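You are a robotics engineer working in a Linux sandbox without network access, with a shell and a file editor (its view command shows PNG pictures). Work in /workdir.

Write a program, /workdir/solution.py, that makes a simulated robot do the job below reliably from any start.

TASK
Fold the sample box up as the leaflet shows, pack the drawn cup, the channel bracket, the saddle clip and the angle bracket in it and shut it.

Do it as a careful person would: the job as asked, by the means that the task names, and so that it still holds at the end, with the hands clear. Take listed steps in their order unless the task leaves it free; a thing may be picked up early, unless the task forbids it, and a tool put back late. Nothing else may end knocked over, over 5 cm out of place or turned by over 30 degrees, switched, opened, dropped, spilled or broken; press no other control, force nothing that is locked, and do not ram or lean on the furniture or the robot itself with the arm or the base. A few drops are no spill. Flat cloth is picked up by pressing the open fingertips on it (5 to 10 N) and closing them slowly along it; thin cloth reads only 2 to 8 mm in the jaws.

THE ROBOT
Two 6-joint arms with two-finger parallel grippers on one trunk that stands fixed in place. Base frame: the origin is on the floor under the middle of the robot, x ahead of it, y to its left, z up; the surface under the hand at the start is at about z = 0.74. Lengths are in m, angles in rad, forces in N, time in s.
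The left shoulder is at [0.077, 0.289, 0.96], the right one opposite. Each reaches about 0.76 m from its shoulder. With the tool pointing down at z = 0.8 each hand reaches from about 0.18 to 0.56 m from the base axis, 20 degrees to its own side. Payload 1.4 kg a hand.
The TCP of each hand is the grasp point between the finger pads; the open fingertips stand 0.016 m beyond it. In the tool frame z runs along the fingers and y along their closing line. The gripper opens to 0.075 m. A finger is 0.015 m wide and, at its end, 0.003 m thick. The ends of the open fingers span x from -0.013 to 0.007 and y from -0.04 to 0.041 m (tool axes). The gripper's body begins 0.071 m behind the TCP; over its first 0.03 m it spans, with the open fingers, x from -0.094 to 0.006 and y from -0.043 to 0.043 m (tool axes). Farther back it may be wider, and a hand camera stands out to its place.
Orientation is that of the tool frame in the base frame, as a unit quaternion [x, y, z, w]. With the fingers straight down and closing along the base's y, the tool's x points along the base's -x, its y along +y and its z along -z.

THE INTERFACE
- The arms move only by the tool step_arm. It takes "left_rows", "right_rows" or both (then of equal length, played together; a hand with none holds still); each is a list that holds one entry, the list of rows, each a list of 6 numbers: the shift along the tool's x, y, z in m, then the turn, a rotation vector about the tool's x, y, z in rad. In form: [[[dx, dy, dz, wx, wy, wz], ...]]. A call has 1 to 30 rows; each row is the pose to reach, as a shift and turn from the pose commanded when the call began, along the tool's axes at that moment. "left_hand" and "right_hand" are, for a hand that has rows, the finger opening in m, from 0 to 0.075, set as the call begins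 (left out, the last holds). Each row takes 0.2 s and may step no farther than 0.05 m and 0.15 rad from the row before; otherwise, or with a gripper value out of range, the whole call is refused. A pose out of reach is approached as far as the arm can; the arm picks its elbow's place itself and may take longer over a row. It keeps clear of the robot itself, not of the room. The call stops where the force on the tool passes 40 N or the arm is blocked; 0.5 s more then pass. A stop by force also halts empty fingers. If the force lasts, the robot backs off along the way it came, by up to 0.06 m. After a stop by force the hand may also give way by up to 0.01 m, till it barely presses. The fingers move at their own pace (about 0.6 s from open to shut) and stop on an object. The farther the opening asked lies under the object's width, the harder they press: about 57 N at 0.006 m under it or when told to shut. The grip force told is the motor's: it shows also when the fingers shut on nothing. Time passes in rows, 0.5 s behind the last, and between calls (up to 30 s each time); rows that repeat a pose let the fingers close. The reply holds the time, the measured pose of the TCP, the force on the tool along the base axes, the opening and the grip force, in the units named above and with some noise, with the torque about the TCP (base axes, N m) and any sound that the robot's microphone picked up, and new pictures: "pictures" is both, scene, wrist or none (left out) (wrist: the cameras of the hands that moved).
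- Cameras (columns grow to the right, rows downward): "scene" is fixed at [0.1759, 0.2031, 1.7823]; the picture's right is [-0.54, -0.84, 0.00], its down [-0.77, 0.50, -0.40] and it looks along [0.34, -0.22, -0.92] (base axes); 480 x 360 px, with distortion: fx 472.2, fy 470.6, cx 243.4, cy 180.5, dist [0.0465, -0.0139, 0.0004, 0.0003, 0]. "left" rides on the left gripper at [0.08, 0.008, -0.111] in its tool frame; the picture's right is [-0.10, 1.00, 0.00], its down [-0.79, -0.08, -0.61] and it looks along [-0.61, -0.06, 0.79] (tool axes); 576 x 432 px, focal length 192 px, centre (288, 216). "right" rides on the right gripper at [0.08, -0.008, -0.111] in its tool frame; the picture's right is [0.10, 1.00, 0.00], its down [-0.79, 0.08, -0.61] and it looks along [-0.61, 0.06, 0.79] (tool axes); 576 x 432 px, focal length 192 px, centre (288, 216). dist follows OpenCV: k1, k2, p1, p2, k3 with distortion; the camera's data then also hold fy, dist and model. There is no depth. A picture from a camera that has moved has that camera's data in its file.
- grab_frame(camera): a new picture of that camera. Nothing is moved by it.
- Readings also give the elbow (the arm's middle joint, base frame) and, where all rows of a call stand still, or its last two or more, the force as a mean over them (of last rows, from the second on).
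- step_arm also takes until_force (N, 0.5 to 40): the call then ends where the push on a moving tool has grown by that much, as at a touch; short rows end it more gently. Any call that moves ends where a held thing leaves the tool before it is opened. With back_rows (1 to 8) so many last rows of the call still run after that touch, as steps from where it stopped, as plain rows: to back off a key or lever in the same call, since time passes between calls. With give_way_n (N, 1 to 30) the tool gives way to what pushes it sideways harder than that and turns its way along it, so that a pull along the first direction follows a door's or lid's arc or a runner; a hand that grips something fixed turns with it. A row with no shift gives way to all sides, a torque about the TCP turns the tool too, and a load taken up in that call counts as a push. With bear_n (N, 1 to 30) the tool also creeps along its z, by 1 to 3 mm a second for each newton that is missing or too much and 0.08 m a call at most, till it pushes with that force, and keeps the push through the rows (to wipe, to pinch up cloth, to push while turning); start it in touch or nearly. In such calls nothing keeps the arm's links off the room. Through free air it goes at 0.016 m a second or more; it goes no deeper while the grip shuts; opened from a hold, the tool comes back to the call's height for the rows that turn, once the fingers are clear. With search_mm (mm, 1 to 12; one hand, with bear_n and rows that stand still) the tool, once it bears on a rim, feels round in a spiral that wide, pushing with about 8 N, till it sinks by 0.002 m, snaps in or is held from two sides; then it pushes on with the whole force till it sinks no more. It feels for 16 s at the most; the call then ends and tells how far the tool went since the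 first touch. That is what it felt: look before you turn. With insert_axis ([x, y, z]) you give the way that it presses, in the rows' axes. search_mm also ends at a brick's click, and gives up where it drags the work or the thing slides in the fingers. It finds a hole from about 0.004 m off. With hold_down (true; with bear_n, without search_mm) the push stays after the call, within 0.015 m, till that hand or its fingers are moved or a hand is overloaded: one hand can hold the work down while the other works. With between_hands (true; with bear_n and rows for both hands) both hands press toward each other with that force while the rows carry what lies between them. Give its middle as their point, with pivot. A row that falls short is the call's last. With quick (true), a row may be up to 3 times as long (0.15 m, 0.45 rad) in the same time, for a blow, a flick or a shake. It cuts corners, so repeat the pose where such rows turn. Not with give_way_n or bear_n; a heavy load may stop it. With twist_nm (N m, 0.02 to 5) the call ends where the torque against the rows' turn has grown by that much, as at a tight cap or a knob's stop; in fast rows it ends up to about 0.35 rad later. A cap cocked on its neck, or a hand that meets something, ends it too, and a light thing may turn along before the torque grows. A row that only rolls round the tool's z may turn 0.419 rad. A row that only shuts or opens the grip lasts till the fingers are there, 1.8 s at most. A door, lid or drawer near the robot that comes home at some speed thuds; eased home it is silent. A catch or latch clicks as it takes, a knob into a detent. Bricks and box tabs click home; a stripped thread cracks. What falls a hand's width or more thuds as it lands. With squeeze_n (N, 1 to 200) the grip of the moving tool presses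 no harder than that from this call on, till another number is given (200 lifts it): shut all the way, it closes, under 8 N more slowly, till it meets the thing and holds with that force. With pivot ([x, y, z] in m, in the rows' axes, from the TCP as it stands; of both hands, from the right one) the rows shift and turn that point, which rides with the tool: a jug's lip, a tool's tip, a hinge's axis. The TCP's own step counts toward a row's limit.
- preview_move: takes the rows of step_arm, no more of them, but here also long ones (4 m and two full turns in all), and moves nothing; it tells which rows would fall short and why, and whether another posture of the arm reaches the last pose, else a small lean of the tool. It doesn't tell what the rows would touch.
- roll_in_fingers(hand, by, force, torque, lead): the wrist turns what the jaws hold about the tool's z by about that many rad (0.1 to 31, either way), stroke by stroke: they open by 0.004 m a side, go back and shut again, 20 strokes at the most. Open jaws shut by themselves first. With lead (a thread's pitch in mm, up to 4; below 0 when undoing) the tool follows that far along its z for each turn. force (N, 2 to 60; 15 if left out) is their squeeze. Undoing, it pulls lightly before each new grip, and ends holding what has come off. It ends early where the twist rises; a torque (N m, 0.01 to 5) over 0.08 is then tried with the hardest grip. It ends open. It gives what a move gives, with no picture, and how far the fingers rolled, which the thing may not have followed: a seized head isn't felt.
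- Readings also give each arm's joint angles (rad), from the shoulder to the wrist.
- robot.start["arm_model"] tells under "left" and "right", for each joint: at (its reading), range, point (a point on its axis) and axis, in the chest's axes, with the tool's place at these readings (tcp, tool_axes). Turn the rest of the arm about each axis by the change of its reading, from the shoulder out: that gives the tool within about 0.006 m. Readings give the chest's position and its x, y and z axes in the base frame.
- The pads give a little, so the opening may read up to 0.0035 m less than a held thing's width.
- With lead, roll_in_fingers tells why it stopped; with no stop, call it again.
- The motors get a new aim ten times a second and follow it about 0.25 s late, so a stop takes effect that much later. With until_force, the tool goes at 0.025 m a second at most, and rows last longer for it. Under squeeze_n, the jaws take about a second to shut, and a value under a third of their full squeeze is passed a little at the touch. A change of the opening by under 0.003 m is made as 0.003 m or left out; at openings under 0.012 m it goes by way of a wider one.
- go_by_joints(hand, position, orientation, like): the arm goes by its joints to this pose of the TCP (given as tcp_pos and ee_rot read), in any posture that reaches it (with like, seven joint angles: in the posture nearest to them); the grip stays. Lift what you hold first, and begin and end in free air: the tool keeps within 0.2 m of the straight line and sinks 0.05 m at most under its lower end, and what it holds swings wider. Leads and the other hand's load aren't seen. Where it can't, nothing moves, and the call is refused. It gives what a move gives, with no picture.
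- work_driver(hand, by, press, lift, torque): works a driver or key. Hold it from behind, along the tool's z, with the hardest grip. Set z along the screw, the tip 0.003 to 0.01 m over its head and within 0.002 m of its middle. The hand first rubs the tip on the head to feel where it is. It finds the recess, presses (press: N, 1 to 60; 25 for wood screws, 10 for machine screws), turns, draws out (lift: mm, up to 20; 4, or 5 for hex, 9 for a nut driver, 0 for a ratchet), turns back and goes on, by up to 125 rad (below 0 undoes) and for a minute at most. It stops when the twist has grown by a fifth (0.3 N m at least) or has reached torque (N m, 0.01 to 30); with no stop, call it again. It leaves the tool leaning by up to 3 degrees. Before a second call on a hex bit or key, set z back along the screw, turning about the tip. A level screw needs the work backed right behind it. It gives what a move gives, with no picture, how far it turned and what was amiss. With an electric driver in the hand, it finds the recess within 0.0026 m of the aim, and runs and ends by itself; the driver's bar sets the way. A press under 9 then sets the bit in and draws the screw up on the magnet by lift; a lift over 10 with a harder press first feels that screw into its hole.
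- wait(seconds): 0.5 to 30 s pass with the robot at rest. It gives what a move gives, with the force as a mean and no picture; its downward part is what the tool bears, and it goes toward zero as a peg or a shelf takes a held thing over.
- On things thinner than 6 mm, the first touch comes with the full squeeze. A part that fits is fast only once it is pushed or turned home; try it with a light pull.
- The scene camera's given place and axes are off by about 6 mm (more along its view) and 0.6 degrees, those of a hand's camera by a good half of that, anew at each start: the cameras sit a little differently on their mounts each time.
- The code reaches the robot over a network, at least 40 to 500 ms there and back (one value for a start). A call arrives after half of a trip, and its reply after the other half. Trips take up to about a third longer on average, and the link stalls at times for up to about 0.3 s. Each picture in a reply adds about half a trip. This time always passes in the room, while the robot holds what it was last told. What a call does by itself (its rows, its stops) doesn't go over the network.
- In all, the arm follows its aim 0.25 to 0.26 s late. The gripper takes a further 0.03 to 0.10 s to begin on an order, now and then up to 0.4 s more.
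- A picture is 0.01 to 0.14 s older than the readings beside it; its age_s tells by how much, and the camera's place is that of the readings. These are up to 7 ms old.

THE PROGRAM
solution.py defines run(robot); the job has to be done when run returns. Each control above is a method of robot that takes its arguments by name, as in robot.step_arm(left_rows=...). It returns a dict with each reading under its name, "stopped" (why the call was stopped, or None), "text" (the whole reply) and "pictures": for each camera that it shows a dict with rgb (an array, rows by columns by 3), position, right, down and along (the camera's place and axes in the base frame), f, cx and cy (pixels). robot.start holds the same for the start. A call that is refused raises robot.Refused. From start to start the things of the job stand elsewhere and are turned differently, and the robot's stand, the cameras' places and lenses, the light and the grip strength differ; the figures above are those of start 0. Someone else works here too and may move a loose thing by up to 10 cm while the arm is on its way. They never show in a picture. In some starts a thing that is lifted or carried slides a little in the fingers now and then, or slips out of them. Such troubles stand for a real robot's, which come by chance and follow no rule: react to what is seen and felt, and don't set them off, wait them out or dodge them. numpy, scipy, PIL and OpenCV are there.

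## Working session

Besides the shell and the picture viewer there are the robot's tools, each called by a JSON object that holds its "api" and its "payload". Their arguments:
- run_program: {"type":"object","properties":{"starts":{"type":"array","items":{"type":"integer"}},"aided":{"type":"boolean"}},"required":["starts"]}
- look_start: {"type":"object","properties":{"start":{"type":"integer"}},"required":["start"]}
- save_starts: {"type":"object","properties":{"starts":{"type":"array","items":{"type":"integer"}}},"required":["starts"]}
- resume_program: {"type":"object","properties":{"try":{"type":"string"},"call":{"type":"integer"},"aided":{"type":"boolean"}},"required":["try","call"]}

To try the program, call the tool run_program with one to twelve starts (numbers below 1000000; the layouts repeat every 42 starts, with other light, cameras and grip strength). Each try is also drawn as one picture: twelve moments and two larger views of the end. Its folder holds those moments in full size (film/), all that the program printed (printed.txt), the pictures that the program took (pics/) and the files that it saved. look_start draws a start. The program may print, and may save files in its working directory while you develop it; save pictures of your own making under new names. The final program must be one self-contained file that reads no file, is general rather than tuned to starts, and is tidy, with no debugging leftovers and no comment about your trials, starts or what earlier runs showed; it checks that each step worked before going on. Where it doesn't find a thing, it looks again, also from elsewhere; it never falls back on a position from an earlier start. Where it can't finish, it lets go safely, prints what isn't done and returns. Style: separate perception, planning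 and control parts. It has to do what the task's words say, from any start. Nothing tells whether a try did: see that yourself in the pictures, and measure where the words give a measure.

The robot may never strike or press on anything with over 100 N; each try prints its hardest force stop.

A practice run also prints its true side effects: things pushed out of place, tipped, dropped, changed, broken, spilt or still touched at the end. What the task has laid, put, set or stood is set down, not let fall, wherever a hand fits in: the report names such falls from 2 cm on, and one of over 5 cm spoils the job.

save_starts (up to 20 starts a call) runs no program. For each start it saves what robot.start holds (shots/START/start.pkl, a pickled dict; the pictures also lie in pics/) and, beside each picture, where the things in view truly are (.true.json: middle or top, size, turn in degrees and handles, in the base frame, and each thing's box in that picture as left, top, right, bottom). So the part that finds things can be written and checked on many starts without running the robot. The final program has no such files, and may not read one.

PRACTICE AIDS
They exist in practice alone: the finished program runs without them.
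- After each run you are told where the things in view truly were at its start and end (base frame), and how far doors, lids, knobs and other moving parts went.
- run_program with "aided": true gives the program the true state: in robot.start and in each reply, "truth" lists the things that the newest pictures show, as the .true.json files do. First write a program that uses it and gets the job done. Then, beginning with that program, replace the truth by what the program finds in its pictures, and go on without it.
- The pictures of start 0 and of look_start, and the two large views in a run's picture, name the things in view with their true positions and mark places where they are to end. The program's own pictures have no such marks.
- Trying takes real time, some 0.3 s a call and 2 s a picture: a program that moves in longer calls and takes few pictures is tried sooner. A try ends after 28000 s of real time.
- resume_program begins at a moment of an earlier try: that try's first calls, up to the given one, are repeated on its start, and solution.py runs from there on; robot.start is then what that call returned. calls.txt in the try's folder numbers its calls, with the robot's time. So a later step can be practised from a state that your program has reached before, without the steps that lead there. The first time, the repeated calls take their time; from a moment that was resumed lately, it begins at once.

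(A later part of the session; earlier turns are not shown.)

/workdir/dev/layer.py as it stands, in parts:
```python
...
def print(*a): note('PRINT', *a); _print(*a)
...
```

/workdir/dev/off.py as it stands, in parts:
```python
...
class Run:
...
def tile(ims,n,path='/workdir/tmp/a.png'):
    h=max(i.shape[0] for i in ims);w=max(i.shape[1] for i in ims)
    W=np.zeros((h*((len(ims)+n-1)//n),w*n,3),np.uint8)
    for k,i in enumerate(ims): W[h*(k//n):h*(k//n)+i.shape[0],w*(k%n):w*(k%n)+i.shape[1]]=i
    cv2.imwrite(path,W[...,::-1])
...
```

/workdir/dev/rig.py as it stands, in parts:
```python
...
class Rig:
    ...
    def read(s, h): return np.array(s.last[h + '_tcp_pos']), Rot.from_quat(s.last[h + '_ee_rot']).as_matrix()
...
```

```bash
cd /workdir; cat src/s8_plan.py; cat dev/layer.py; cat mk.sh
```

```text
# ======================================================================================== planning: paths

class Room:
    """All that is known to stand on the table."""

    def __init__(self):
        self.table, self.box, self.parts = None, None, {}

    def move_box(self, box):
        """Takes the box's new state; what it holds goes with it."""
        for name, part in self.parts.items():
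            if self.box.holds(part):
                self.parts[name] = Part(name, box.at(*self.box.local(part.middle)), part.yaw + box.yaw - self.box.yaw, part.match)
        self.box = box

    def on_floor(self, place):
        """The place on the table, or on the card where that lies flat."""
        depth = self.box.first_hit(np.r_[place[:2], TABLE + 0.008], -UP[None])[0][0]
        return np.r_[place[:2], TABLE + CARD * (depth < 1)]

    def gap_to(self, balls, without=None, floor=0.0):
        """The room round spheres, with the table taken higher by floor. The fingertips' small ones may touch it."""
        bottom = balls[:, 2] - balls[:, 3] - TABLE
        if self.table is None:
            return bottom.min() - PART_HEIGHT
        low = balls[bottom < max(0.26, bottom.min() + 0.01)]
        others = np.vstack([self.table.tall] + [part.balls() for name, part in self.parts.items() if name != without])
        return min(bottom[balls[:, 3] > 0.0085].min() - floor, self.box.gap_to(low), balls_apart(low, others))


def rest_pose(hand):
    return np.array([0.3, 0.42 * SIDE[hand], TABLE + 0.17]), frame((0.25, 0, -1), (-1, 0, 0))


RESTING = {hand: Posture(hand, joints_for(hand, *rest_pose(hand))[0]).balls(FULL_GAP) for hand in SIDE}


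def survey_poses(hand, box):
    """Poses from which a hand's camera sees the blank, spread so that they tell the joints' errors apart."""
    middle, mirrored = np.clip(box.at(0, 70, 0), (0.33, -0.04, TABLE), (0.42, 0.04, TABLE)), np.array([1, SIDE[hand], 1])
    for shift, z, x in (((0.0, 0.12, 0.14), (0, 0, -1), (-1, 0, 0)),
                        ((0.0, 0.24, 0.13), (0, 0, -1), (-0.2, 1, 0)),
                        ((-0.02, 0.16, 0.08), (0.1, -0.7, -1), (0, 1, 0)),
                        ((0.04, 0.1, 0.09), (0, -1.1, -1), (-1, 0, 0)),
                        ((-0.04, 0.11, 0.07), (-0.25, 0, -1), (-1, 0, 0)),
                        ((-0.04, -0.02, 0.1), (0.1, 0, -1), (-1, -1.2, 0)),
                        ((-0.03, 0.13, 0.1), (0.2, 0.45, -1), (-1, 0, 0)),
                        ((-0.06, 0.06, 0.13), (0.45, -0.2, -1), (-1, 0, 0)),
                        ((0.03, 0.2, 0.22), (0.35, -0.1, -1), (-1, 0.6, 0))):
        yield middle + shift * mirrored, frame(z * mirrored, x * mirrored)


def viewpoints(hand, place):
    """Poses from which a hand's camera sees a place on the table, each from another side."""
    out = (place - shoulder(hand)) * (1, 1, 0)
    spot = place - unit(out) * max(0.03, np.linalg.norm(out) - 0.46)
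    for turn in (0, 0.9, -0.9):
        yield np.r_[spot[:2], TABLE + 0.09], frame(0.3 * unit(out) - UP, -rz(turn) @ out)


def clearance(arm, p, R, room, gap, load=None, without=None, floor=0.0):
    """The room that is left round an arm in a pose, beyond what the other arm and the trunk need. load: spheres in the tool's axes.

    When a part is to be handled (without), the other arm is taken to be at rest by then.
    """
    posture = Posture(arm.hand, np.clip(joints_for(arm.hand, p - R @ arm.point, R)[0], COMMAND_LOW, COMMAND_HIGH))
    balls = posture.balls(gap)
    if load is not None:
        balls = np.vstack([balls, np.c_[posture.p + load[:, :3] @ posture.R.T, load[:, 3]]])
    other = RESTING[arm.other.hand] if without else arm.other.balls()
    return min(room.gap_to(balls, without, floor), balls_apart(balls, other) - 0.015, trunk_gap(balls) - 0.005)


def route(arm, p, R, room, gap, load=None):
    """Waypoints that go over to p while the joints turn evenly, no higher than what is in the way demands."""
    p0, R0, _ = arm.goal
    q0, q1 = (joints_for(arm.hand, place - axes @ arm.point, axes)[0] for place, axes in ((p0, R0), (p, R)))
    shares = np.linspace(0, 1, 2 + int(max(np.linalg.norm(p - p0) / 0.03, abs(q1 - q0).max() / 0.09)))
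    turning = [R0] + [Posture(arm.hand, q0 + (q1 - q0) * share).R for share in shares[1:-1]] + [R]
    places, heights = p0 + (p - p0) * shares[:, None], []
    for place, axes in zip(places, turning):
        merits = {}
        for height in np.arange(max(place[2], TABLE + 0.036), max(place[2] + 0.01, TABLE + 0.27), 0.012):
            merits[height] = clearance(arm, np.r_[place[:2], height], axes, room, gap, load, floor=PART_HEIGHT) - 0.02 * (height - place[2])
            if merits[height] > 0.014 - 0.02 * (height - place[2]):
                break
        heights.append(max(merits, key=merits.get))
    raised = np.where(np.array(heights) > places[:, 2], heights, 0)
    raised = np.maximum(raised, np.maximum(np.r_[raised[1:], 0], np.r_[0, raised[:-1]]))
    raised = np.minimum(np.maximum.accumulate(raised), np.maximum.accumulate(raised[::-1])[::-1])
    places[:, 2] = np.maximum(places[:, 2], raised)
    return [*zip(places, turning), (p, R)]


# ======================================================================================== planning: places for the box

# For each stage: the best x and y of the base's middle, the least x, the table needed before that middle, and how y gives way with x.
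STATIONS = {'far side': (0.385, -0.05, 0.32, 0.079, -1.0), 'walls': (0.385, -0.05, 0.355, 0.079, -1.0), 'back ears': (0.385, -0.05, 0.355, 0.05, 2.5),
            'lid': (0.39, -0.15, 0.345, 0.079, 0.3), 'shut': (0.385, -0.02, 0.35, 0.055, 0.0)}


def station(box, table, work):
    """Where the box should stand for a stage of the work: in both arms' reach, off the leaflet, with table under what they press on."""
    x, y, least, support, slant = STATIONS[work]
    goal = box.changed((x, y * box.mirror), 0.0)
    while goal.gap_to(table.tall) < 0.03 and goal.middle[0] > least:
        goal = goal.changed(goal.middle - (0.005, 0, 0))
    goal = goal.changed(goal.middle + max(0, support - table.inset(goal.middle)) * np.array([1, slant * box.mirror, 0]))
    return goal.changed(goal.middle + (snag(goal, table, work, 0.005), 0, 0))


def snag(box, table, work, margin=0.0):
    """How far along x the box must shift, lest a finger that hooks its near panel catch the table's edge instead."""
    edge = {'walls': (-137.6, -55), 'lid': (-125, 249)}.get(work)
    if edge is None:
        return 0.0
    inset = table.inset(box.at(*edge, 0))
    back, ahead = -0.004 - margin - inset, 0.021 + margin - inset
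    return min(back, ahead, key=abs) if back < 0 < ahead else 0.0


def swept_area(box, goals):
    """Points of the table that the card covers on its way to these places, one after the other."""
    points = []
    for goal in goals:
        points += [box.towards(goal, share).faces()[::3] for share in np.linspace(0, 1, 6)]
        box = goal
    return np.vstack(points)[:, :2]


def plan_drag(front_arm, lid_arm, room, goal):
    """A stroke of two hands pressed on the flat blank, which follows them only in part.

    Gives {arm: (start, end, axes)} and the box as it should lie afterwards.
    """
    box, follows, strokes = room.box, 0.65, {}
    share = min(1, 0.07 / max(np.linalg.norm(goal.at(0, y, 0) - box.at(0, y, 0)) for y in (-160, 240)))
    after = box.towards(goal, share)
    for arm, ys in ((front_arm, (-158, -110, -55)), (lid_arm, (245, 205, 165))):
        options = []
        for x, y, tilt, turn in itertools.product((0, -45, 45), ys, (0, -0.25, 0.25, 0.5, 0.8), (0, -0.7, 0.7)):
            before, way = box.at(x, y, 3), (after.at(x, y, 3) - box.at(x, y, 3)) / follows
            ends = [before + way * (k - (1 - follows) / 2) for k in (0, 1)]
            out = unit((before - shoulder(arm.hand)) * (1, 1, 0))
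            R = frame(tilt * out - UP, -rz(turn) @ out)
            merit = (min(0.25, *(arm.slack(p + height * UP, R) for p in ends for height in (0, 0.05))) - 0.1 * abs(tilt) - 0.03 * abs(turn)
                     + 10 * min(room.table.inset(np.array(ends)).min() - 0.03, 0) - 0.001 * abs(y - ys[0]) - 0.0005 * abs(x))
            options.append((merit, (*ends, R)))
        options = sorted(options, key=lambda option: -option[0])[:20]
        strokes[arm] = max(options, key=lambda option: option[0] + 20 * min(0, *(
            clearance(arm, p + 0.012 * UP, option[1][2], room, 0) - 0.008 for p in option[1][:2])))[1]
    return strokes, after


# ======================================================================================== planning: grips on the parts

class Grip:
    """A hand's hold on a part, which may fall short of the best point. Closing jaws turn the part by twist; part tells how it stands then."""

    def __init__(self, arm, part, point, angle, width, tilt, short, twist):
        self.arm, self.width = arm, width
        self.part = Part(part.name, part.to_room(point) - rz(part.yaw + twist) @ point, part.yaw + twist)
        out = heading(angle + np.pi / 2)
        self.place = point + out * (0.006 * np.tan(tilt) - short) + UP * np.interp(abs(tilt), rad([0, 49, 53]), (0.0045, 0.0085, 0.012))
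        self.axes = frame(out * np.tan(tilt) - UP, -out)
        self.gap = min(FULL_GAP, width + 0.024 + 0.045 * abs(twist))
        self.effort = 0.25 * abs(tilt) + 0.5 * abs(twist) + 20 * short

    def pose(self, part, height=0.0):
        return part.to_room(self.place) + height * UP, rz(part.yaw) @ self.axes

    def load(self):
        """The part as spheres in the tool's axes."""
        p, R = self.pose(self.part)
        return np.c_[(self.part.balls()[:, :3] - p) @ R + TIP, self.part.balls()[:, 3]]


def grips_on(part, arms, room):
    """The grips that an arm reaches without touching anything else, the easiest first."""
    grips = []
    for arm, (rank, (point, angle, width)) in itertools.product(arms, enumerate(part.shape.grips)):
        round_part = part.shape.period < 1
        reaches = [(tilt, 0) for tilt in rad([0, -14, 12, 24, 33, 40, 45, 49])] + [(tilt, 0.006 if round_part else 0.015) for tilt in rad([49, 53])]
        for flip, (tilt, short), twist in itertools.product((0, np.pi), reaches, rad([0] if round_part else [0, -15, 15, -30, 30])):
            grip = Grip(arm, part, point, angle + flip, width, tilt, short, twist)
            p, R = grip.pose(grip.part)
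            slack = min(arm.slack(p, R), arm.slack(p + 0.025 * UP, R))
            grip.effort += (0.06 * rank * (not round_part) - min(slack, 0.25) + 0.02 * np.linalg.norm(turn_between(arm.goal[1], R))
                            + 0.3 * np.linalg.norm(p - shoulder(arm.hand)))
            if slack > 0.02:
                grips.append(grip)
    for least in (0.009, 0.002, -0.005):
        for grip in sorted(grips, key=lambda grip: grip.effort)[:120]:
            if clearance(grip.arm, *grip.pose(grip.part), room, grip.gap, without=part.name) > least:
                yield grip


def best_place(grip, room, places):
    """Of some places, [(middle, bonus), ...], the one at which the grip sets the part down best, with the part turned to suit."""
    arm, best = grip.arm, (-np.inf, None)
    for (middle, bonus), turn in itertools.product(places, rad(np.arange(-180, 180, 15))):
        part = Part(grip.part.name, middle, grip.part.yaw + turn)
        p, R = grip.pose(part)
        slack = min(arm.slack(p, R), arm.slack(p + 0.07 * UP, R) + 0.1)
        merit = bonus + min(slack, 0.25) - 0.02 * abs(turn) + 0.3
        if slack > 0.04 and merit > best[0]:
            room_left = clearance(arm, p, R, room, grip.width + 0.012, grip.load(), without=part.name)
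            merit += 20 * min(room_left - 0.015, 0)
            if room_left > -0.005 and merit > best[0]:
                best = (merit, part)
    return best[1]


def plan_carry(part, arms, room, places_for):
    """A grip on the part and the part as that grip can set it down, or None. places_for gives the places that an arm may choose from."""
    for grip in itertools.islice(grips_on(part, arms, room), 12):
        target = best_place(grip, room, places_for(grip.arm))
        if target:
            return grip, target


def parking_places(arm, part, room, area):
    """Bare places within easy reach, beside the area that the box needs; the near and roomy ones first."""
    others = np.array([other.middle for other in room.parts.values() if other.name != part.name] + [2 * UP])
    places = []
    for x, y in itertools.product(np.arange(0.26, 0.52, 0.02), np.arange(0.24, 0.56, 0.02)):
        place = np.array([x, y * SIDE[arm.hand], TABLE])
        spare = (room.table.inset(place) - 0.04, np.linalg.norm(area - place[:2], axis=1).min() - 0.06,
                 np.linalg.norm(others - place, axis=1).min() - 0.065, 0.45 - np.linalg.norm((place - shoulder(arm.hand))[:2]))
        if min(spare) > 0:
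            places.append((place, 3 * np.minimum(spare, (0.05, 0.03, 0.035, 0.03)).sum() - 0.4 * np.linalg.norm(place - part.middle)))
    return sorted(places, key=lambda entry: -entry[1])[:10]


def packing_places(arm, part, room):
    """The box's free quarters, kept clear of where the wings and the flap come down; far ones on the arm's own side first."""
    box = room.box
    others = np.array([other.middle for other in room.parts.values() if other.name != part.name] + [2 * UP])
    places = [(box.at(x, y, 3), 0.002 * x + 0.004 * y * box.mirror * SIDE[arm.hand]) for x in (36, -36) for y in (-24, 35)]
    return [(place, bonus) for place, bonus in places if np.linalg.norm(others - place, axis=1).min() > 0.042]


def well_packed(box, part):
    x, y, _ = box.local(part.to_room(part.shape.corners)).T
    return abs(x).max() < 73 and -62 < y.min() and y.max() < 72




# ---------------------------------------------------------------- development layer
import pickle, base64, traceback, time, zlib
np.set_printoptions(precision=3, suppress=True, linewidth=200)
TRUTH, DUMP, NOTES, LOG, COUNT = {}, {}, [], [], {'scene': 0, 'left': 0, 'right': 0}
RESUME = None; STEP = [0]; CLOCK = [0]; CALL0 = [0]; STOP_AT = None; JOB = [None]
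def note(*a):
    NOTES.append(f"[{len(LOG) + CALL0[0]} t{CLOCK[0]:.0f}] " + ' '.join(f'{x:.3g}' if isinstance(x, float) else str(x) for x in a))
_print = print
def print(*a): note('PRINT', *a); _print(*a)
def absorb(r):
    CLOCK[0] = r.get('clock', CLOCK[0])
    for t in r.get('truth') or []: TRUTH[t['name']] = dict(t, call=len(LOG))
class Recorder:
    def __init__(s, robot): s._r = robot; s.start = robot.start; s.Refused = robot.Refused; absorb(robot.start)
    def __getattr__(s, name):
        f = getattr(s._r, name)
        def call(**kw):
            try: r = f(**kw)
            except s.Refused as e: note('REFUSED', name, str(e)[:200]); raise
            small = {k: v for k, v in r.items() if k != 'pictures'}
            small['pictures'] = {c: {k: v for k, v in p.items() if k != 'rgb'} for c, p in (r.get('pictures') or {}).items()}
            for c in small['pictures']: COUNT[c] += 1; small['pictures'][c]['index'] = COUNT[c]
            if JOB[0]: small['arms'] = {a.hand: (a.goal, a.point, a.joint_error(a.joints)) for a in JOB[0].arms}
            LOG.append((name, kw, small)); absorb(r)
            for l in r['text'].split('\n'):
                if l != 'taken' and (not l.startswith(('left', 'right', 'chest', 'clock', 'stops so', 'truth')) or 'reach' in l or 'short' in l): note('   >', l[:170])
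            return r
        return call
_view = Eyes.view
def view(self, camera):
    v = _view(self, camera); v.index = COUNT[camera]; DUMP.setdefault('views', {})[camera, v.index] = (len(LOG), v.joints, self.tints[camera], {h: (a.balls().astype('f4')) for h, a in self.rig.arms.items()}, v.drift); SEEN.append((camera, v.index)); return v
Eyes.view = view; SEEN = []
def plain(o):
    if isinstance(o, dict): return {k: plain(v) for k, v in o.items() if k not in ('frames', 'shape', 'rig')}
    if isinstance(o, (list, tuple)): return type(o)(plain(v) for v in o)
    if hasattr(o, '__dict__'): return {'__class__': type(o).__name__, **plain(o.__dict__)}
    return o
def true_name(n, mirror):
    n = {'front': 'front wall', 'rim': 'wall top', 'inner': 'inner wall', 'back': 'back wall', 'flap': 'lid flap'}.get(n, n).replace('wing', 'lid wing')
    return 'sample box ' + n.replace('near', 'left' if mirror > 0 else 'right').replace('far', 'right' if mirror > 0 else 'left')
def true_pose():
    T = TRUTH.get('sample box')
    return (np.array(T['centre']), wrap(rad(T['yaw']), np.pi), T['tilt']) if T else None
def gauge():
    return DUMP.get('gauge')
def from_truth(p):
    c, yaw, g = gauge(); return g + rz(yaw) @ ((np.array(p) - c) * [1, 1, 0])
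TOLD = {}
_look = Job.look
def look(self, arm, *searches):
    n0 = len(SEEN); before = self.box; t0 = time.process_time(); QUAL.clear()
    try: return _look(self, arm, *searches)
    finally:
        b = self.box; loose = {n for r in searches for ns in r for n in ns}; out = []
        for n, a in b.folds.items():
            t = TRUTH.get(true_name(n, b.mirror), {}); tv = t.get('now') if t.get('call', -99) >= len(LOG) - 3 else None
            if n in loose or abs(a - TOLD.get(n, 0)) > 4 or (tv is not None and abs(tv - a) > 5):
                out.append(''.join(w[0] for w in n.split()) + (n[1] if ' ' not in n else '') + f'={a:.0f}' + (f'({tv:.0f})' if tv is not None else '')); TOLD[n] = a
        e = ''
        if true_pose() and gauge():
            p, yaw, tilt = true_pose(); d = (b.middle - from_truth(p)) * 1000; e = f"err {d[0]:.0f},{d[1]:.0f},{np.degrees(wrap(b.yaw - yaw - gauge()[1], np.pi)):.0f}" + (f' TILT{tilt}' if tilt else '')
        note('look', ','.join(f'{c[0]}{i}' for c, i in SEEN[n0:]), 'q' + '/'.join(f'{q:.2f}:{a:.0f}' for q, a in QUAL), f'at {b.middle[0] * 1000:.0f},{b.middle[1] * 1000:.0f},{np.degrees(b.yaw):.0f}', e, f'w{abs(arm.wobble).max() * 1000:.0f}', *out)
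        DUMP.setdefault('looks', []).append((len(LOG), SEEN[n0:], plain(before), searches, plain(b)))
        DUMP.setdefault('moments', {})[len(LOG) + CALL0[0]] = (STEP[0], state(self))
Job.look = look; QUAL = []
_bq = box_quality
def box_quality(*a): r = _bq(*a); QUAL.append(r); return r
_np = Job.note_parts
def note_parts(self, views, near=None):
    r = _np(self, views, near); note('parts', ','.join(f'{v.camera[0]}{v.index}' for v in views), *[part_note(self.room.parts[n]) for n in r])
    if STEP[0]: DUMP.setdefault('moments', {})[len(LOG) + CALL0[0]] = (STEP[0], state(self))
    DUMP.setdefault('partlooks', []).append((len(LOG), [(v.camera, v.index) for v in views], near, plain(self.box))); return r
Job.note_parts = note_parts
def part_note(P):
    t = TRUTH.get(P.name); s = f"{P.name[:3]} {P.match:.2f} {P.middle[0] * 1000:.0f},{P.middle[1] * 1000:.0f}"
    if t and gauge(): s += f" ({np.linalg.norm((P.middle - from_truth(t['centre']))[:2]) * 1000:.0f}mm {np.degrees(wrap(P.yaw - rad(t['yaw']) - gauge()[1], P.shape.period)):.0f}d" + (f" TILT{t['tilt']}" if t.get('tilt') else '') + ')'
    return s
_survey = Job.survey
def survey(self):
    _survey(self); b = self.box
    if true_pose(): p, yaw, _ = true_pose(); DUMP['gauge'] = (p, wrap(b.yaw - yaw, np.pi), b.middle)
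    DUMP['cal'] = self.calibration.values.copy(); DUMP['table'] = plain(self.room.table); DUMP['box0'] = plain(b)
    note('survey', 'mirror', b.mirror, f'at {b.middle[0] * 1000:.0f},{b.middle[1] * 1000:.0f},{np.degrees(b.yaw):.0f}', 'edge', self.room.table.limits[0], 'leaflet', self.room.table.tall[:, 0].min(), *[part_note(P) for P in self.room.parts.values()])
Job.survey = survey
def traced(name, obj=None):
    f = getattr(obj, name) if obj else globals()[name]
    def g(*a, **k):
        note(name, *[round(x) if isinstance(x, float) else x for x in a if isinstance(x, (int, float, str))], *[f"{x.arm.hand[0]} {x.part.name[:3]} w{x.width * 1000:.0f} tilt{np.degrees(np.arccos(-x.axes[2, 2])):.0f}" for x in a if isinstance(x, Grip)])
        r = f(*a, **k)
        if name == 'stroke': NOTES[-1] += f' -> {r}'
        if name == 'take': note('   took', r, round(a[0].arm.opening * 1000, 1))
        return r
    setattr(obj, name, g) if obj else globals().__setitem__(name, g)
for n in 'drag slide stroke push_over turn_ear roll_over press_rim lift_by_wing sweep ease_back straddle tuck_in take set_down'.split(): traced(n)
traced('begin', FrontLift); traced('crease_rim', FrontLift); traced('let_go', Job); traced('locate', Job); traced('search_parts', Job)
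BIAS = [0, 0, 0]
_tuck = tuck_in
def tuck_in(arm, backing, box):
    real = tuck_pose
    globals()['tuck_pose'] = lambda b, *a, **k: (lambda r: (r[0] + b.way(*BIAS) / 1000, *r[1:]))(real(b, *a, **k))
    try: _tuck(arm, backing, box)
    finally: globals()['tuck_pose'] = real
def state(job):
    return dict(cal=job.calibration.values.copy(), arms={a.hand: plain(a.__dict__) for a in job.arms}, reading={k: v for k, v in job.rig.reading.items() if k not in ('pictures', 'truth')}, clicks=job.rig.clicks,
                tints=dict(job.eyes.tints), room=plain(job.room), holds=dict(job.holds), standing=set(job.standing), gauge=gauge())
def restore(job, st):
    job.calibration.values[:] = st['cal']; job.rig.reading = dict(st['reading']); job.rig.clicks = st['clicks']; job.eyes.tints = st['tints']; job.eyes.samples = {}; job.holds = st['holds']; job.standing = st.get('standing') or {n for n, a in st['room']['box']['folds'].items() if a > 58}; DUMP['gauge'] = st['gauge']
    for a in job.arms: a.__dict__.update(st['arms'][a.hand])
    r = st['room']; b = r['box']; job.room.box = Box(b['middle'], b['yaw'], b['mirror'], b['folds']); t = Table.__new__(Table); t.__dict__.update({k: v for k, v in r['table'].items() if k != '__class__'}); job.room.table = t
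    job.room.parts = {n: Part(n, p['middle'], p['yaw'], p['match']) for n, p in r['parts'].items()}
    DUMP['cal'] = st['cal']; DUMP['table'] = r['table']
TRIES = {}; MAX_TRIES = 2
class Enough(BaseException): pass
_attempt = Job.attempt
def attempt(self, title, step):
    k = [t for t, _ in self.steps()].index(title)
    if RESUME and k < RESUME[0]: return True
    DUMP.setdefault('states', {})[k] = (len(LOG) + CALL0[0], state(self))
    if k == STOP_AT: raise Enough
    note(f'=== {k}', title); STEP[0] = k
    def counted():
        TRIES[k] = TRIES.get(k, 0) + 1
        if TRIES[k] > MAX_TRIES: raise Enough
        step()
    return _attempt(self, title, counted)
Job.attempt = attempt
def run(robot):
    global RESUME
    t0 = time.process_time()
    try:
        rec = Recorder(robot)
        if RESUME:
            RESUME = pickle.loads(zlib.decompress(base64.b64decode(RESUME))); CALL0[0] = RESUME[1]; rec.start = {**RESUME[2]['reading'], 'pictures': {}}
        job = JOB[0] = Job(rec)
        if RESUME: restore(job, RESUME[2])
        job.work()
    except Enough: pass
    except Exception: note(traceback.format_exc()); _print(traceback.format_exc()[-300:])
    finally:
        note('cpu', round(time.process_time() - t0))
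        open('notes.txt', 'w').write('\n'.join(NOTES) + '\n'); pickle.dump((LOG, plain(DUMP)), open('log.pkl', 'wb'))
# mk.sh [stop_step|-] [run step]  : builds the development solution.py, optionally resuming RUN at STEP
cd /workdir; cat src/s*.py dev/layer.py > solution.py
if [ -n "$1" ] && [ "$1" != "-" ]; then echo "STOP_AT = $1" >> solution.py; fi
if [ -n "$2" ]; then python3 - $2 $3 <<'P'
import sys,glob,pickle,zlib,base64
d=sorted(glob.glob(f'/workdir/runs/{sys.argv[1]}*'))[-1]; D=pickle.load(open(d+'/log.pkl','rb'))[1]; k=int(sys.argv[2])
if k<20: n,st=D['states'][k]
else: n=k; k,st=D['moments'][n]
open('/workdir/solution.py','a').write('RESUME = %r\n'%base64.b64encode(zlib.compress(pickle.dumps((k,n,st),2))).decode()); print('resume',d.split('/')[-1],'call',n)
P
fi
python3 -c "exec(open('/workdir/solution.py').read())"
```

```bash
cd /workdir; cat tmp/lg.py; for s in 2 13; do echo "=========== $s"; cut -c1-200 runs/062_start$s/notes.txt | awk '/=== 6/{f=1} f' | head -90; done
```

```text
import sys
exec(open('/workdir/dev/off.py').read())
r=Run(sys.argv[1]); notes=open(r.dir+'/notes.txt').read().split('\n'); c0=int(notes[0][1:].split()[0]) if 'survey' not in notes[0] and 'find the' not in notes[0] else 0
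hand={'r':'right','l':'left'}[sys.argv[2]]; a,b=int(sys.argv[3]),int(sys.argv[4]); names=[{'fw':'front wall','wt':'wall top','iw':'inner wall','ls':'left side','rs':'right side','lfe':'left front ear','rfe':'right front ear','lbe':'left back ear','rbe':'right back ear','bw':'back wall','fl':'lid flap','lw':'left lid wing','rw':'right lid wing'}.get(n,n) for n in sys.argv[5:]]
lk=[l for l in r.dump['looks'] if l[0]+c0<=a]; box=mkbox(lk[-1][4]); T={}
for i,(n,kw,rep) in enumerate(r.log):
    for t in rep.get('truth') or []: T[t['name']]=t
    if not a<=i+c0+1<=b or hand+'_joint angles' not in rep: continue
    P={}
    for h in SIDE:
        goal,point,err=rep['arms'][h]; q=np.delete(rep[h+'_joint angles'],2); P[h]=Posture(h,q+err)
    goal,point,err=rep['arms'][hand]; p=P[hand].p+P[hand].R@point
    gap=balls_apart(*[P[h].balls(rep[h+'_finger_gap']) for h in SIDE])
    I=lambda v: ','.join(str(int(round(x))) for x in v)
    print(i+c0+1,n[:1]+str(len(kw.get(hand+'_rows',[[]])[0])),'G',I(box.local(goal[0])),'at',I(box.local(p)),'F',I(goal[2]@box.axes),'ft',I(np.array(rep[hand+'_ft_force'])@box.axes),'g%.0f'%(rep[hand+'_finger_gap']*1000),*(['rot',I(np.degrees(turn_between(goal[1],P[hand].R))),'ap%.0f'%(gap*1000),'sl%.2f'%joints_for(hand,P[hand].p,P[hand].R)[1]] if os.environ.get('X') else []),rep.get('stopped') and 'STOP' or '|',I([T['sample box '+n]['now'] for n in names]))
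=========== 2
[427 t824] === 6 fold the wings and the flap
[431 t834] look r33 q0.96:167 at 387,-46,3 err 2,2,0 w3 ri=90(82) in=90(97)
[431 t834] slide front
[442 t849] look r34 q0.96:170 at 391,-150,-0 err 3,1,0 w3 ri=90(82) in=90(97)
[446 t859] look l20 q0.95:121 at 386,-153,-1 err -1,-2,-0 w2 ri=90(82) in=90(97) fw=-2(0)
[446 t859] stroke 16 18 -3 -> True
[455 t882] stroke 24 18 -3
[463 t902]    > stopped in row 19 (left hand): the arm was blocked (hand on something outside); the commanded pose is now the measured one
[463 t902] PRINT Trying to fold the wings and the flap: stopped in row 19 (left hand): the arm was blocked (hand on something outside); the commanded pose is now the measured one
[463 t902] let_go
[475 t925] look l21 q0.94:105 at 389,-152,-1 err -1,-3,-0 w2 ri=90(82) in=90(97) fw=21(21)
[477 t931] look l22 q0.94:172 at 393,-150,-0 err 2,-1,0 w2 ri=90(82) fl=1(0)
[477 t931] stroke 16 18 -3 -> True
[485 t952] stroke 24 18 -3 -> True
[496 t980] look l23 q0.95:128 at 389,-149,-1 err -0,-3,0 w2 ri=90(82) fl=12(21) nw=0(0)
[496 t980] stroke 16 18 -3 -> True
[505 t1003] stroke 24 18 -3 -> True
[518 t1037] look r35 q0.88:128 at 388,-141,-0 err 3,3,1 w1 ri=90(82) in=90(97) fl=12(21) nw=12(20)
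[527 t1052] look l24 q0.95:120 at 385,-147,-0 err -0,-3,1 w1 in=90(97) fl=12(21) nw=22(20)
[527 t1052] push_over 22 164
[555 t1086] look l25 q0.91:142 at 386,-147,-0 err 1,-4,1 w1 in=90(97) fl=12(21) nw=100(101)
[557 t1090] look l26 q0.94:107 at 386,-147,-0 err 0,-3,0 w1 in=90(97) fl=12(21) fw=20(21)
[557 t1090] push_over 20 164
[582 t1121] look l27 q0.91:126 at 385,-147,-0 err -1,-3,0 w1 in=90(97) fl=12(21) fw=99(101)
[587 t1133] look r36 q0.88:150 at 387,-140,-1 err 1,3,0 w1 in=90(97) fl=12(21)
[594 t1144] look l28 q0.92:131 at 388,-145,-0 err 3,-1,1 w1 in=90(97) fl=9(21)
[594 t1144] push_over 12 113
[616 t1170] look l29 q0.90:113 at 387,-145,-0 err 2,-2,0 w1 in=90(97) fl=64(64)
[616 t1170] === 7 raise the back wall
[620 t1181] look r37 q0.95:185 at 390,-143,-0 err 5,1,1 w3 ri=90(82) in=90(97)
[620 t1181] slide front
[632 t1197] look r38 q0.91:213 at 382,-22,0 err 2,1,-0 w1 ri=90(82) in=90(97)
[634 t1201] look r39 q0.88:126 at 384,-22,0 err 4,1,-0 w3 ri=90(82) in=90(97)
[643 t1216] look l30 q0.90:150 at 380,-27,0 err -0,-4,-0 w0 ri=90(83) in=90(96) ba=-2(0) li=2(-0)
[643 t1216] lift_by_wing
[653 t1240] look l31 q0.87:146 at 378,-20,1 err -2,-3,1 w1 ba=20(19) li=-2(-2) nw=100(91)
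[655 t1249] sweep 20
[667 t1274] ease_back 20
[670 t1279] look l32 q0.86:190 at 382,-17,1 err 2,-0,0 w1 ba=43 li=9(7) nw=100(91)
[670 t1279] === 8 pack the parts
[675 t1295] parts r40
[675 t1295] locate drawn cup
[676 t1299]    > right hand out of reach, approached as far as the arm can: row 14 (row 14: the arm would meet the robot's body; short by 0.002 m and 0.105 rad)
[678 t1300] parts r41
[679 t1302]    > right hand out of reach, approached as far as the arm can: row 1 (row 1: the arm would meet the robot's body; short by 0.014 m and 0.017 rad)
[681 t1303] parts r42
[682 t1306]    > right hand out of reach, approached as far as the arm can: row 10 (row 10: the arm would meet the robot's body; short by 0.0 m and 0.087 rad)
[684 t1308] parts r43
[684 t1308] search_parts
[707 t1356]    > heard: thud
[708 t1356] parts l33,l34,l35,l36,l37,r44,r45,r46,r47,r48,s3 ang 0.79 440,481 (4mm 0d) sad 0.76 298,406 (8mm 0d)
[708 t1356] search_parts
[731 t1404] parts l38,l39,l40,l41,l42,r49,r50,r51,r52,r53,s4 ang 0.82 438,481 (7mm -1d) cha 0.75 468,-401 (2mm -1d) dra 0.82 254,-419 (4mm -3d) sad 0.76 298,406 (8mm 0d)
[733 t1412] parts r54 dra 0.76 255,-419 (5mm -0d)
[735 t1416] parts r55 dra 0.79 257,-420 (6mm -0d)
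[735 t1416] take r dra w40 tilt0
[744 t1428]    took True 39.2
[747 t1440] set_down r dra w40 tilt0
[755 t1448] parts r56 dra 0.80 419,-45 (2mm -2d)
[758 t1459] parts r57 cha 0.84 469,-400 (1mm 0d)
[758 t1459] take r cha w30 tilt0
[765 t1469]    took True 29.5
[766 t1473] set_down r cha w30 tilt0
[775 t1483] parts r58 cha 0.89 349,-42 (3mm 0d)
[778 t1492] parts l43 sad 0.81 301,405 (5mm 0d)
[778 t1492] take l sad w24 tilt0
[787 t1504]    took True 23.7
[790 t1517] set_down l sad w24 tilt0
[799 t1527] parts l44 dra 0.51 416,-49 (3mm 1d) cha 0.61 347,-47 (3mm -1d) sad 0.86 415,21 (2mm 0d)
[802 t1538] parts l45 ang 0.75 439,481 (5mm 0d)
[802 t1538] take l ang w2 tilt0
[809 t1549]    took True 1.3
[811 t1556] set_down l ang w2 tilt0
[820 t1566] parts l46 ang 0.85 346,16 (5mm -1d) sad 0.72 414,19 (5mm 0d)
[820 t1566] === 9 shut the lid
[826 t1579] look r59,s5,l47 q0.00:155/0.00:105/0.00:5 at 382,-17,1 err 151,571,59 TILT92 w0
[826 t1579] PRINT Trying to shut the lid: the box does not look as it should
[826 t1579] let_go
[836 t1595] look r60,s6,l48 q0.00:158/0.00:110/0.00:10 at 382,-17,1 err 151,571,59 TILT92 w0
[836 t1595] PRINT Trying to shut the lid: the box does not look as it should
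[836 t1595] let_go
[842 t1608] cpu 106
=========== 13
[473 t980] === 6 fold the wings and the flap
[477 t991] look l34 q0.86:200 at 379,50,-1 err 1,0,-0 w1 ri=90(84) in=90(96)
[477 t991] slide front
[489 t1007] look l35 q0.89:201 at 393,151,0 err 1,1,-1 w1 ri=90(83) in=90(96)
[493 t1018] look r23 q0.89:110 at 390,152,1 err -2,2,-0 w2 ri=90(83) in=90(96) fw=-1(0)
[493 t1018] stroke 16 18 -3 -> True
[502 t1041] stroke 24 18 -3
[510 t1062]    > stopped in row 19 (right hand): the arm was blocked (hand on something outside); the commanded pose is now the measured one
[510 t1062] PRINT Trying to fold the wings and the flap: stopped in row 19 (right hand): the arm was blocked (hand on something outside); the commanded pose is now the measured one
[510 t1062] let_go
[522 t1087] look r24 q0.89:104 at 394,151,1 err -2,2,-0 w2 ri=90(83) in=90(96) fw=22(22)
[524 t1092] look r25 q0.90:172 at 397,150,0 err 2,1,-1 w1 ri=90(83) fl=3(0)
[524 t1092] stroke 16 18 -3 -> True
[532 t1115] stroke 24 18 -3 -> True
[540 t1140] look r26 q0.92:127 at 392,145,1 err -2,3,-0 w3 ri=90(83) fl=12(22) nw=4(1)
[540 t1140] stroke 16 18 -3 -> True
[546 t1160] stroke 24 18 -3 -> True
[559 t1196] look l36 q0.90:128 at 396,143,0 err 1,1,-0 w4 ri=90(83) in=90(96) fl=12(22) nw=12(22)
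[567 t1210] look r27 q0.94:119 at 392,145,1 err -2,3,-0 w2 in=90(96) fl=12(22) nw=24(22)
[567 t1210] push_over 24 164
[595 t1245] look r28 q0.95:144 at 393,145,1 err -1,3,-0 w2 in=90(96) fl=12(21) nw=99(100)
[597 t1249] look r29 q0.93:106 at 394,145,1 err -1,3,-0 w1 in=90(96) fl=12(21) fw=23(22)
[597 t1249] push_over 23 164
[624 t1284] look r30 q0.93:117 at 393,145,1 err -1,3,-0 w1 in=90(96) fl=12(21) fw=98(100)
[629 t1296] look l37 q0.89:139 at 395,141,1 err 0,-1,0 w1 in=90(96) fl=12(21)
[635 t1307] look r31 q0.90:129 at 396,143,1 err 1,1,-0 w1 in=90(96) fl=11(21)
[635 t1307] push_over 12 113
[659 t1337] look r32 q0.91:115 at 396,144,1 err 1,2,-0 w1 in=90(96) fl=63(63)
[659 t1337] === 7 raise the back wall
[663 t1348] look l38 q0.89:216 at 397,144,0 err 3,2,-0 w3 ri=90(83) in=90(96)
[663 t1348] slide front
[672 t1362] look l39 q0.88:217 at 386,21,0 err 1,1,-1 w1 ri=90(83) in=90(96)
[674 t1366] look l40 q0.88:125 at 388,22,0 err 3,1,-1 w1 ri=90(83) in=90(96)
[682 t1380] look r33 q0.93:152 at 385,22,0 err -1,1,-0 w0 ba=-1(0) li=2(-0)
[682 t1380] lift_by_wing
[692 t1405] look r34 q0.89:151 at 384,19,-0 err -2,2,-0 w1 ba=22(22) li=-1(-1) nw=99(91)
[694 t1415] sweep 20
[706 t1440] ease_back 20
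[709 t1446] look r35 q0.87:188 at 387,16,-0 err 3,-1,-0 w2 ba=43 li=8(7) nw=99(91)
[709 t1446] === 8 pack the parts
[714 t1462] parts r36 cha 0.83 420,-500 (1mm 2d) dra 0.69 423,-401 (0mm -2d)
[714 t1462] take r dra w40 tilt0
[721 t1472]    took True 38.4
[723 t1481] set_down r dra w40 tilt0
[732 t1492] parts r37 dra 0.79 419,-18 (5mm 2d)
[736 t1504] parts r38 cha 0.86 419,-501 (3mm 0d)
[736 t1504] take r cha w30 tilt0
[742 t1514]    took True 29.1
[744 t1524] set_down r cha w30 tilt0
[753 t1534] parts r39 cha 0.89 350,-19 (3mm 0d) dra 0.76 419,-21 (3mm 2d)
[756 t1546]    > heard: thud
[757 t1546] parts l41 ang 0.75 515,352 (4mm -3d) sad 0.82 401,419 (3mm -0d)
[757 t1546] take l sad w24 tilt0
[765 t1558]    took True 23.4
[769 t1574] set_down l sad w24 tilt0
[777 t1582] parts l42 cha 0.71 353,-19 (2mm -1d) sad 0.83 424,44 (1mm -0d)
[780 t1593] parts l43 ang 0.70 516,350 (2mm -1d)
[780 t1593] take l ang w2 tilt0
[790 t1606]    took True 1
[792 t1613] set_down l ang w2 tilt0
[801 t1623] parts l44 ang 0.88 352,42 (1mm -2d) cha 0.87 351,-21 (0mm 0d) dra 0.75 420,-21 (2mm -2d)
[801 t1623] === 9 shut the lid
[805 t1629] look l45,s3,r40 q0.00:119/0.04:150/0.00:35 at 387,16,-0 err 275,-372,-27 TILT140 w0
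[805 t1629] PRINT Trying to shut the lid: the box does not look as it should
[805 t1629] let_go
[815 t1647] look l46,s4,r41 q0.00:130/0.04:143/0.00:28 at 387,16,-0 err 275,-372,-27 TILT140 w0
[815 t1647] PRINT Trying to shut the lid: the box does not look as it should
[815 t1647] let_go
[821 t1661] cpu 101
```

```bash
cd /workdir; ls runs/062_start13 runs/062_start13/film; cat dev/off.py; sed -n 750,760p runs/062_start13/calls.txt | cut -c1-250; sed -n 700,710p runs/062_start2/calls.txt | cut -c1-250
```

```text
runs/062_start13:
calls.txt
film
film.png
log.pkl
notes.txt
pics
printed.txt
solution.py

runs/062_start13/film:
00_0s.png
01_51s.png
02_118s.png
03_168s.png
04_262s.png
05_408s.png
06_631s.png
07_826s.png
08_1021s.png
09_1195s.png
10_1472s.png
11_1661s.png
import glob,pickle,time,os,sys
for f in sorted(glob.glob('/workdir/src/s[0-8]*.py')): exec(open(f).read())
np.set_printoptions(precision=2,suppress=True,linewidth=190)
class Run:
    def __init__(s,name):
        s.dir=sorted(glob.glob(f'/workdir/runs/{name}*'))[-1]; s.log,s.dump=pickle.load(open(s.dir+'/log.pkl','rb'))
        s.files={c:sorted(glob.glob(f'{s.dir}/pics/*_{c}.png'),key=lambda f:int(os.path.basename(f).split('_')[0])) for c in ('scene','left','right')}
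        s.first={c:len(f)-sum(k[0]==c for k in s.dump.get('views',{})) for c,f in s.files.items()}
    def truth(s,n=None):
        T={}
        for _,_,r in s.log[:n]:
            for t in r.get('truth') or []: T[t['name']]=t
        return T
    def view(s,cam,i,cal=None):
        n,q,tint,balls,*dr=s.dump['views'][cam,i]; shot=dict(s.log[n-1][2]['pictures'][cam]); shot['rgb']=cv2.imread(s.files[cam][i-1+s.first[cam]])[...,::-1].copy()
        v=View(cam,shot,tint,q,dr[0] if dr else np.zeros(6)); v.index=i; v.n=n
        if cal: cal.place(v)
        v.mask(np.vstack([b[:-6 if h==cam else None] for h,b in balls.items()])); return v
def mkbox(d): return Box(d['middle'],d['yaw'],d['mirror'],d['folds'])
def mkcal(d): c=Calibration(); c.values=d['values'].copy(); return c
def tile(ims,n,path='/workdir/tmp/a.png'):
    h=max(i.shape[0] for i in ims);w=max(i.shape[1] for i in ims)
    W=np.zeros((h*((len(ims)+n-1)//n),w*n,3),np.uint8)
    for k,i in enumerate(ims): W[h*(k//n):h*(k//n)+i.shape[0],w*(k%n):w*(k%n)+i.shape[1]]=i
    cv2.imwrite(path,W[...,::-1])
def overlay(v,box,sc=1.5):
    im=cv2.resize(v.rgb,None,fx=sc,fy=sc,interpolation=cv2.INTER_CUBIC); im=(im*(0.6+0.4*cv2.resize(v.free,im.shape[1::-1]))[...,None]).astype('uint8'); e=BoxEdges(v,box,4)
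    for (x,y),a,w in zip((e.pixel+.5)*sc,e.agreement(1.8),e.weight):
        if w>0: cv2.circle(im,(int(x),int(y)),1,(0,255,0) if a>0.5 else (255,0,0),-1)
    return im
750 1531.4 s step_arm
751 1532.7 s step_arm
752 1534.3 s step_arm
753 1534.5 s grab_frame
754 1540.8 s step_arm
755 1542.0 s step_arm
756 1546.1 s step_arm
757 1546.3 s grab_frame
758 1549.0 s step_arm
759 1550.0 s step_arm
760 1551.4 s step_arm
700 1342.4 s grab_frame
701 1345.0 s step_arm
702 1345.2 s grab_frame
703 1348.0 s step_arm
704 1348.2 s grab_frame
705 1351.9 s step_arm
706 1352.1 s grab_frame
707 1355.8 s step_arm
708 1356.0 s grab_frame
709 1364.3 s step_arm
710 1364.5 s grab_frame
```

```bash
cd /workdir; cat > tmp/q.py <<'E'
exec(open('/workdir/dev/off.py').read())
r=Run('062_start13')
for i in range(751,757):
    n,kw,rep=r.log[i]; print(i+1,n,[k for k in kw], rep['clock'], np.array(rep.get('left_tcp_pos',0)), np.array(rep.get('right_tcp_pos',0)), rep.get('heard'), [ (t['name'],t['centre']) for t in rep.get('truth') or [] if t['name']=='sample box'])
ims=[cv2.imread(r.files['right'][38+r.first['right']])[...,::-1],cv2.imread(r.files['left'][40+r.first['left']])[...,::-1],cv2.imread(r.dir+'/film/10_1472s.png')[...,::-1],cv2.imread(r.dir+'/film/11_1661s.png')[...,::-1]]
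tile(ims,2)
r=Run('062_start2')
for i in range(700,708):
    n,kw,rep=r.log[i]; print(i+1,n,[k for k in kw], rep['clock'], np.array(rep.get('left_tcp_pos',0)), np.array(rep.get('right_tcp_pos',0)), rep.get('heard'), [ (t['name'],t['centre']) for t in rep.get('truth') or [] if t['name']=='sample box'])
E
python3 tmp/q.py
```

```text
752 step_arm ['right_rows'] 1534.3 [0.3  0.43 0.92] [ 0.35 -0.    0.83] None [('sample box', [0.27, 0.412, 0.816])]Traceback (most recent call last):
  File "/workdir/tmp/q.py", line 4, in <module>
    n,kw,rep=r.log[i]; print(i+1,n,[k for k in kw], rep['clock'], np.array(rep.get('left_tcp_pos',0)), np.array(rep.get('right_tcp_pos',0)), rep.get('heard'), [ (t['name'],t['centre']) for t in rep.get('truth') or [] if t['name']=='sample box'])
                                                    ~~~^^^^^^^^^
KeyError: 'clock'
```

View /workdir/tmp/a.png

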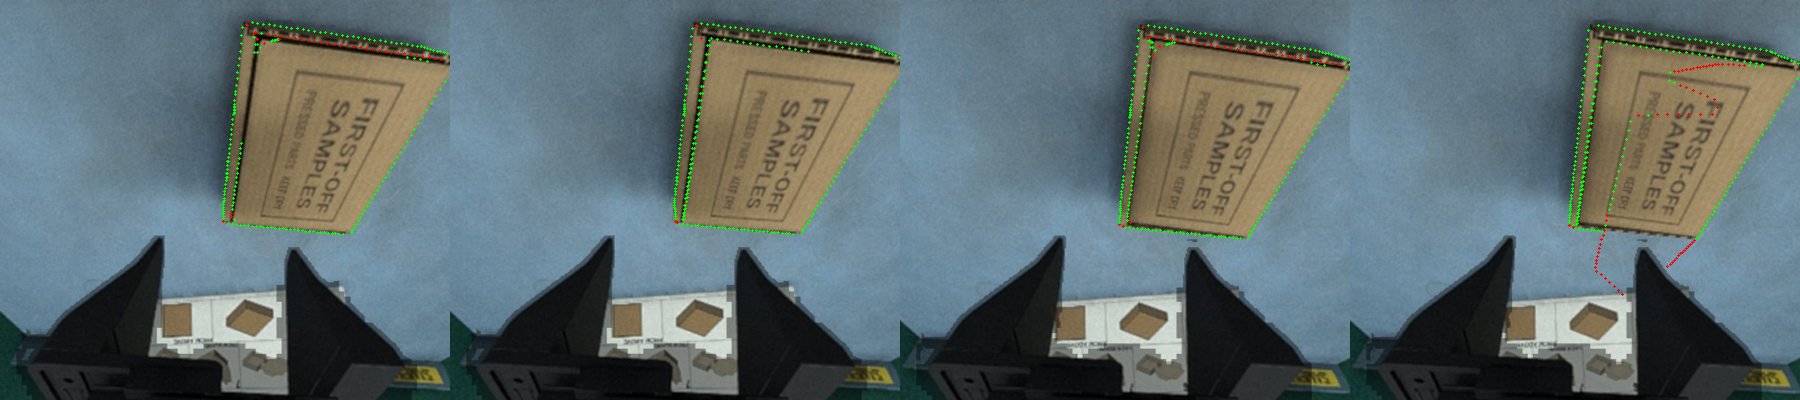

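```bash
cd /workdir; cat > tmp/q.py <<'E'
exec(open('/workdir/dev/off.py').read())
for name,a,b in (('062_start13',707,715),('062_start2',668,676)):
  r=Run(name)
  for i in range(a,b):
    n,kw,rep=r.log[i]; print(i+1,n,[k for k in kw], rep.get('clock'), np.array(rep.get('left_tcp_pos',0)), np.array(rep.get('right_tcp_pos',0)),rep.get('left_finger_gap'),rep.get('right_finger_gap'), rep.get('heard'), [ (t['centre'],t['tilt']) for t in rep.get('truth') or [] if t['name']=='sample box'])
r=Run('062_start13'); r2=Run('062_start2')
ims=[cv2.imread(r.files['right'][34+r.first['right']])[...,::-1],cv2.imread(r.files['left'][40+r.first['left']])[...,::-1],cv2.imread(r.dir+'/film/10_1472s.png')[...,::-1],cv2.imread(sorted(glob.glob(r2.dir+'/film/*'))[10])[...,::-1]]
tile(ims,2)
E
python3 tmp/q.py;  X=1 python3 tmp/lg.py 062_start13 l 674 712 fw bw lid | awk 'NR<9 || NR>30'
```

```text
708 step_arm ['right_rows'] 1445.9 [0.42 0.11 0.8 ] [ 0.38 -0.19  0.99] 0.0 0.0694 None [([0.39, 0.025, 0.741], 0)]
709 grab_frame ['camera'] None 0 0 None None None [([0.39, 0.025, 0.741], 0)]
710 step_arm ['right_rows'] 1451.8 [0.42 0.11 0.8 ] [ 0.31 -0.42  0.93] 0.0 0.0694 None [([0.39, 0.025, 0.741], 0)]
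711 step_arm ['left_rows'] 1454.1 [0.42 0.11 0.83] [ 0.31 -0.42  0.93] 0.0 0.0694 None [([0.378, 0.029, 0.762], 10)]
712 step_arm ['left_rows'] 1457.8 [0.29 0.43 0.92] [ 0.31 -0.42  0.93] 0.0 0.0694 None [([0.266, 0.408, 0.816], 49)]
713 step_arm ['right_hand', 'right_rows'] 1461.8 [0.3  0.43 0.92] [ 0.43 -0.4   0.8 ] 0.0 0.0637 None [([0.267, 0.409, 0.815], 49)]
714 grab_frame ['camera'] None 0 0 None None None [([0.267, 0.409, 0.815], 49)]
715 step_arm ['right_hand', 'right_rows'] 1464.2 [0.3  0.43 0.92] [ 0.44 -0.4   0.79] 0.0 0.0637 None [([0.267, 0.409, 0.815], 49)]
675 s1 G 34,-75,95 at 32,-76,94 F 0,0,0 ft 0,0,3 g0 rot 0,0,0 ap491 sl0.60 | 90,0,0
676 s1 G 35,-76,65 at 34,-78,63 F 0,0,0 ft 1,0,1 g0 rot -1,0,-1 ap503 sl0.60 | 90,0,0
677 s1 G 35,-76,65 at 37,-78,64 F 0,0,0 ft 2,1,-1 g0 rot 0,-1,0 ap503 sl0.60 | 90,0,0
678 s1 G 35,-76,65 at 35,-76,64 F 0,0,0 ft 0,1,-2 g0 rot 0,0,1 ap501 sl0.60 | 90,0,0
679 s10 G 35,-76,55 at 35,-76,50 F 0,4,-18 ft 0,-3,16 g0 rot -1,0,1 ap506 sl0.61 | 90,0,0
680 s0 G 35,-76,55 at 35,-75,51 F 0,4,-18 ft 0,-2,19 g0 rot -1,0,1 ap301 sl0.61 | 90,0,0
681 s0 G 35,-76,55 at 35,-75,51 F 0,4,-18 ft 0,-3,18 g0 rot -1,0,1 ap246 sl0.61 | 90,0,0
683 s0 G 35,-76,55 at 35,-75,51 F 0,4,-18 ft 0,-4,18 g0 rot -1,0,1 ap224 sl0.61 | 90,0,0
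707 s0 G 35,-76,55 at 35,-72,50 F 0,4,-18 ft 0,-3,17 g0 rot 0,0,1 ap255 sl0.61 | 90,22,7
708 s0 G 35,-76,55 at 35,-72,50 F 0,4,-18 ft 0,-3,18 g0 rot 0,0,1 ap313 sl0.61 | 90,22,7
710 s0 G 35,-76,55 at 35,-72,50 F 0,4,-18 ft 1,-2,18 g0 rot 0,0,1 ap497 sl0.61 | 90,43,7
711 s8 G 35,-76,75 at 34,-72,76 F 0,0,0 ft 0,0,-2 g0 rot 1,0,1 ap488 sl0.59 | 89,42,7
712 s14 G -85,-399,170 at -83,-401,167 F 0,0,0 ft -1,1,-2 g0 rot 0,0,0 ap566 sl0.65 | 89,41,7Traceback (most recent call last):
  File "/workdir/tmp/q.py", line 5, in <module>
    n,kw,rep=r.log[i]; print(i+1,n,[k for k in kw], rep.get('clock'), np.array(rep.get('left_tcp_pos',0)), np.array(rep.get('right_tcp_pos',0)),rep.get('left_finger_gap'),rep.get('right_finger_gap'), rep.get('heard'), [ (t['centre'],t['tilt']) for t in rep.get('truth') or [] if t['name']=='sample box'])
             ~~~~~^^^
IndexError: list index out of range
```

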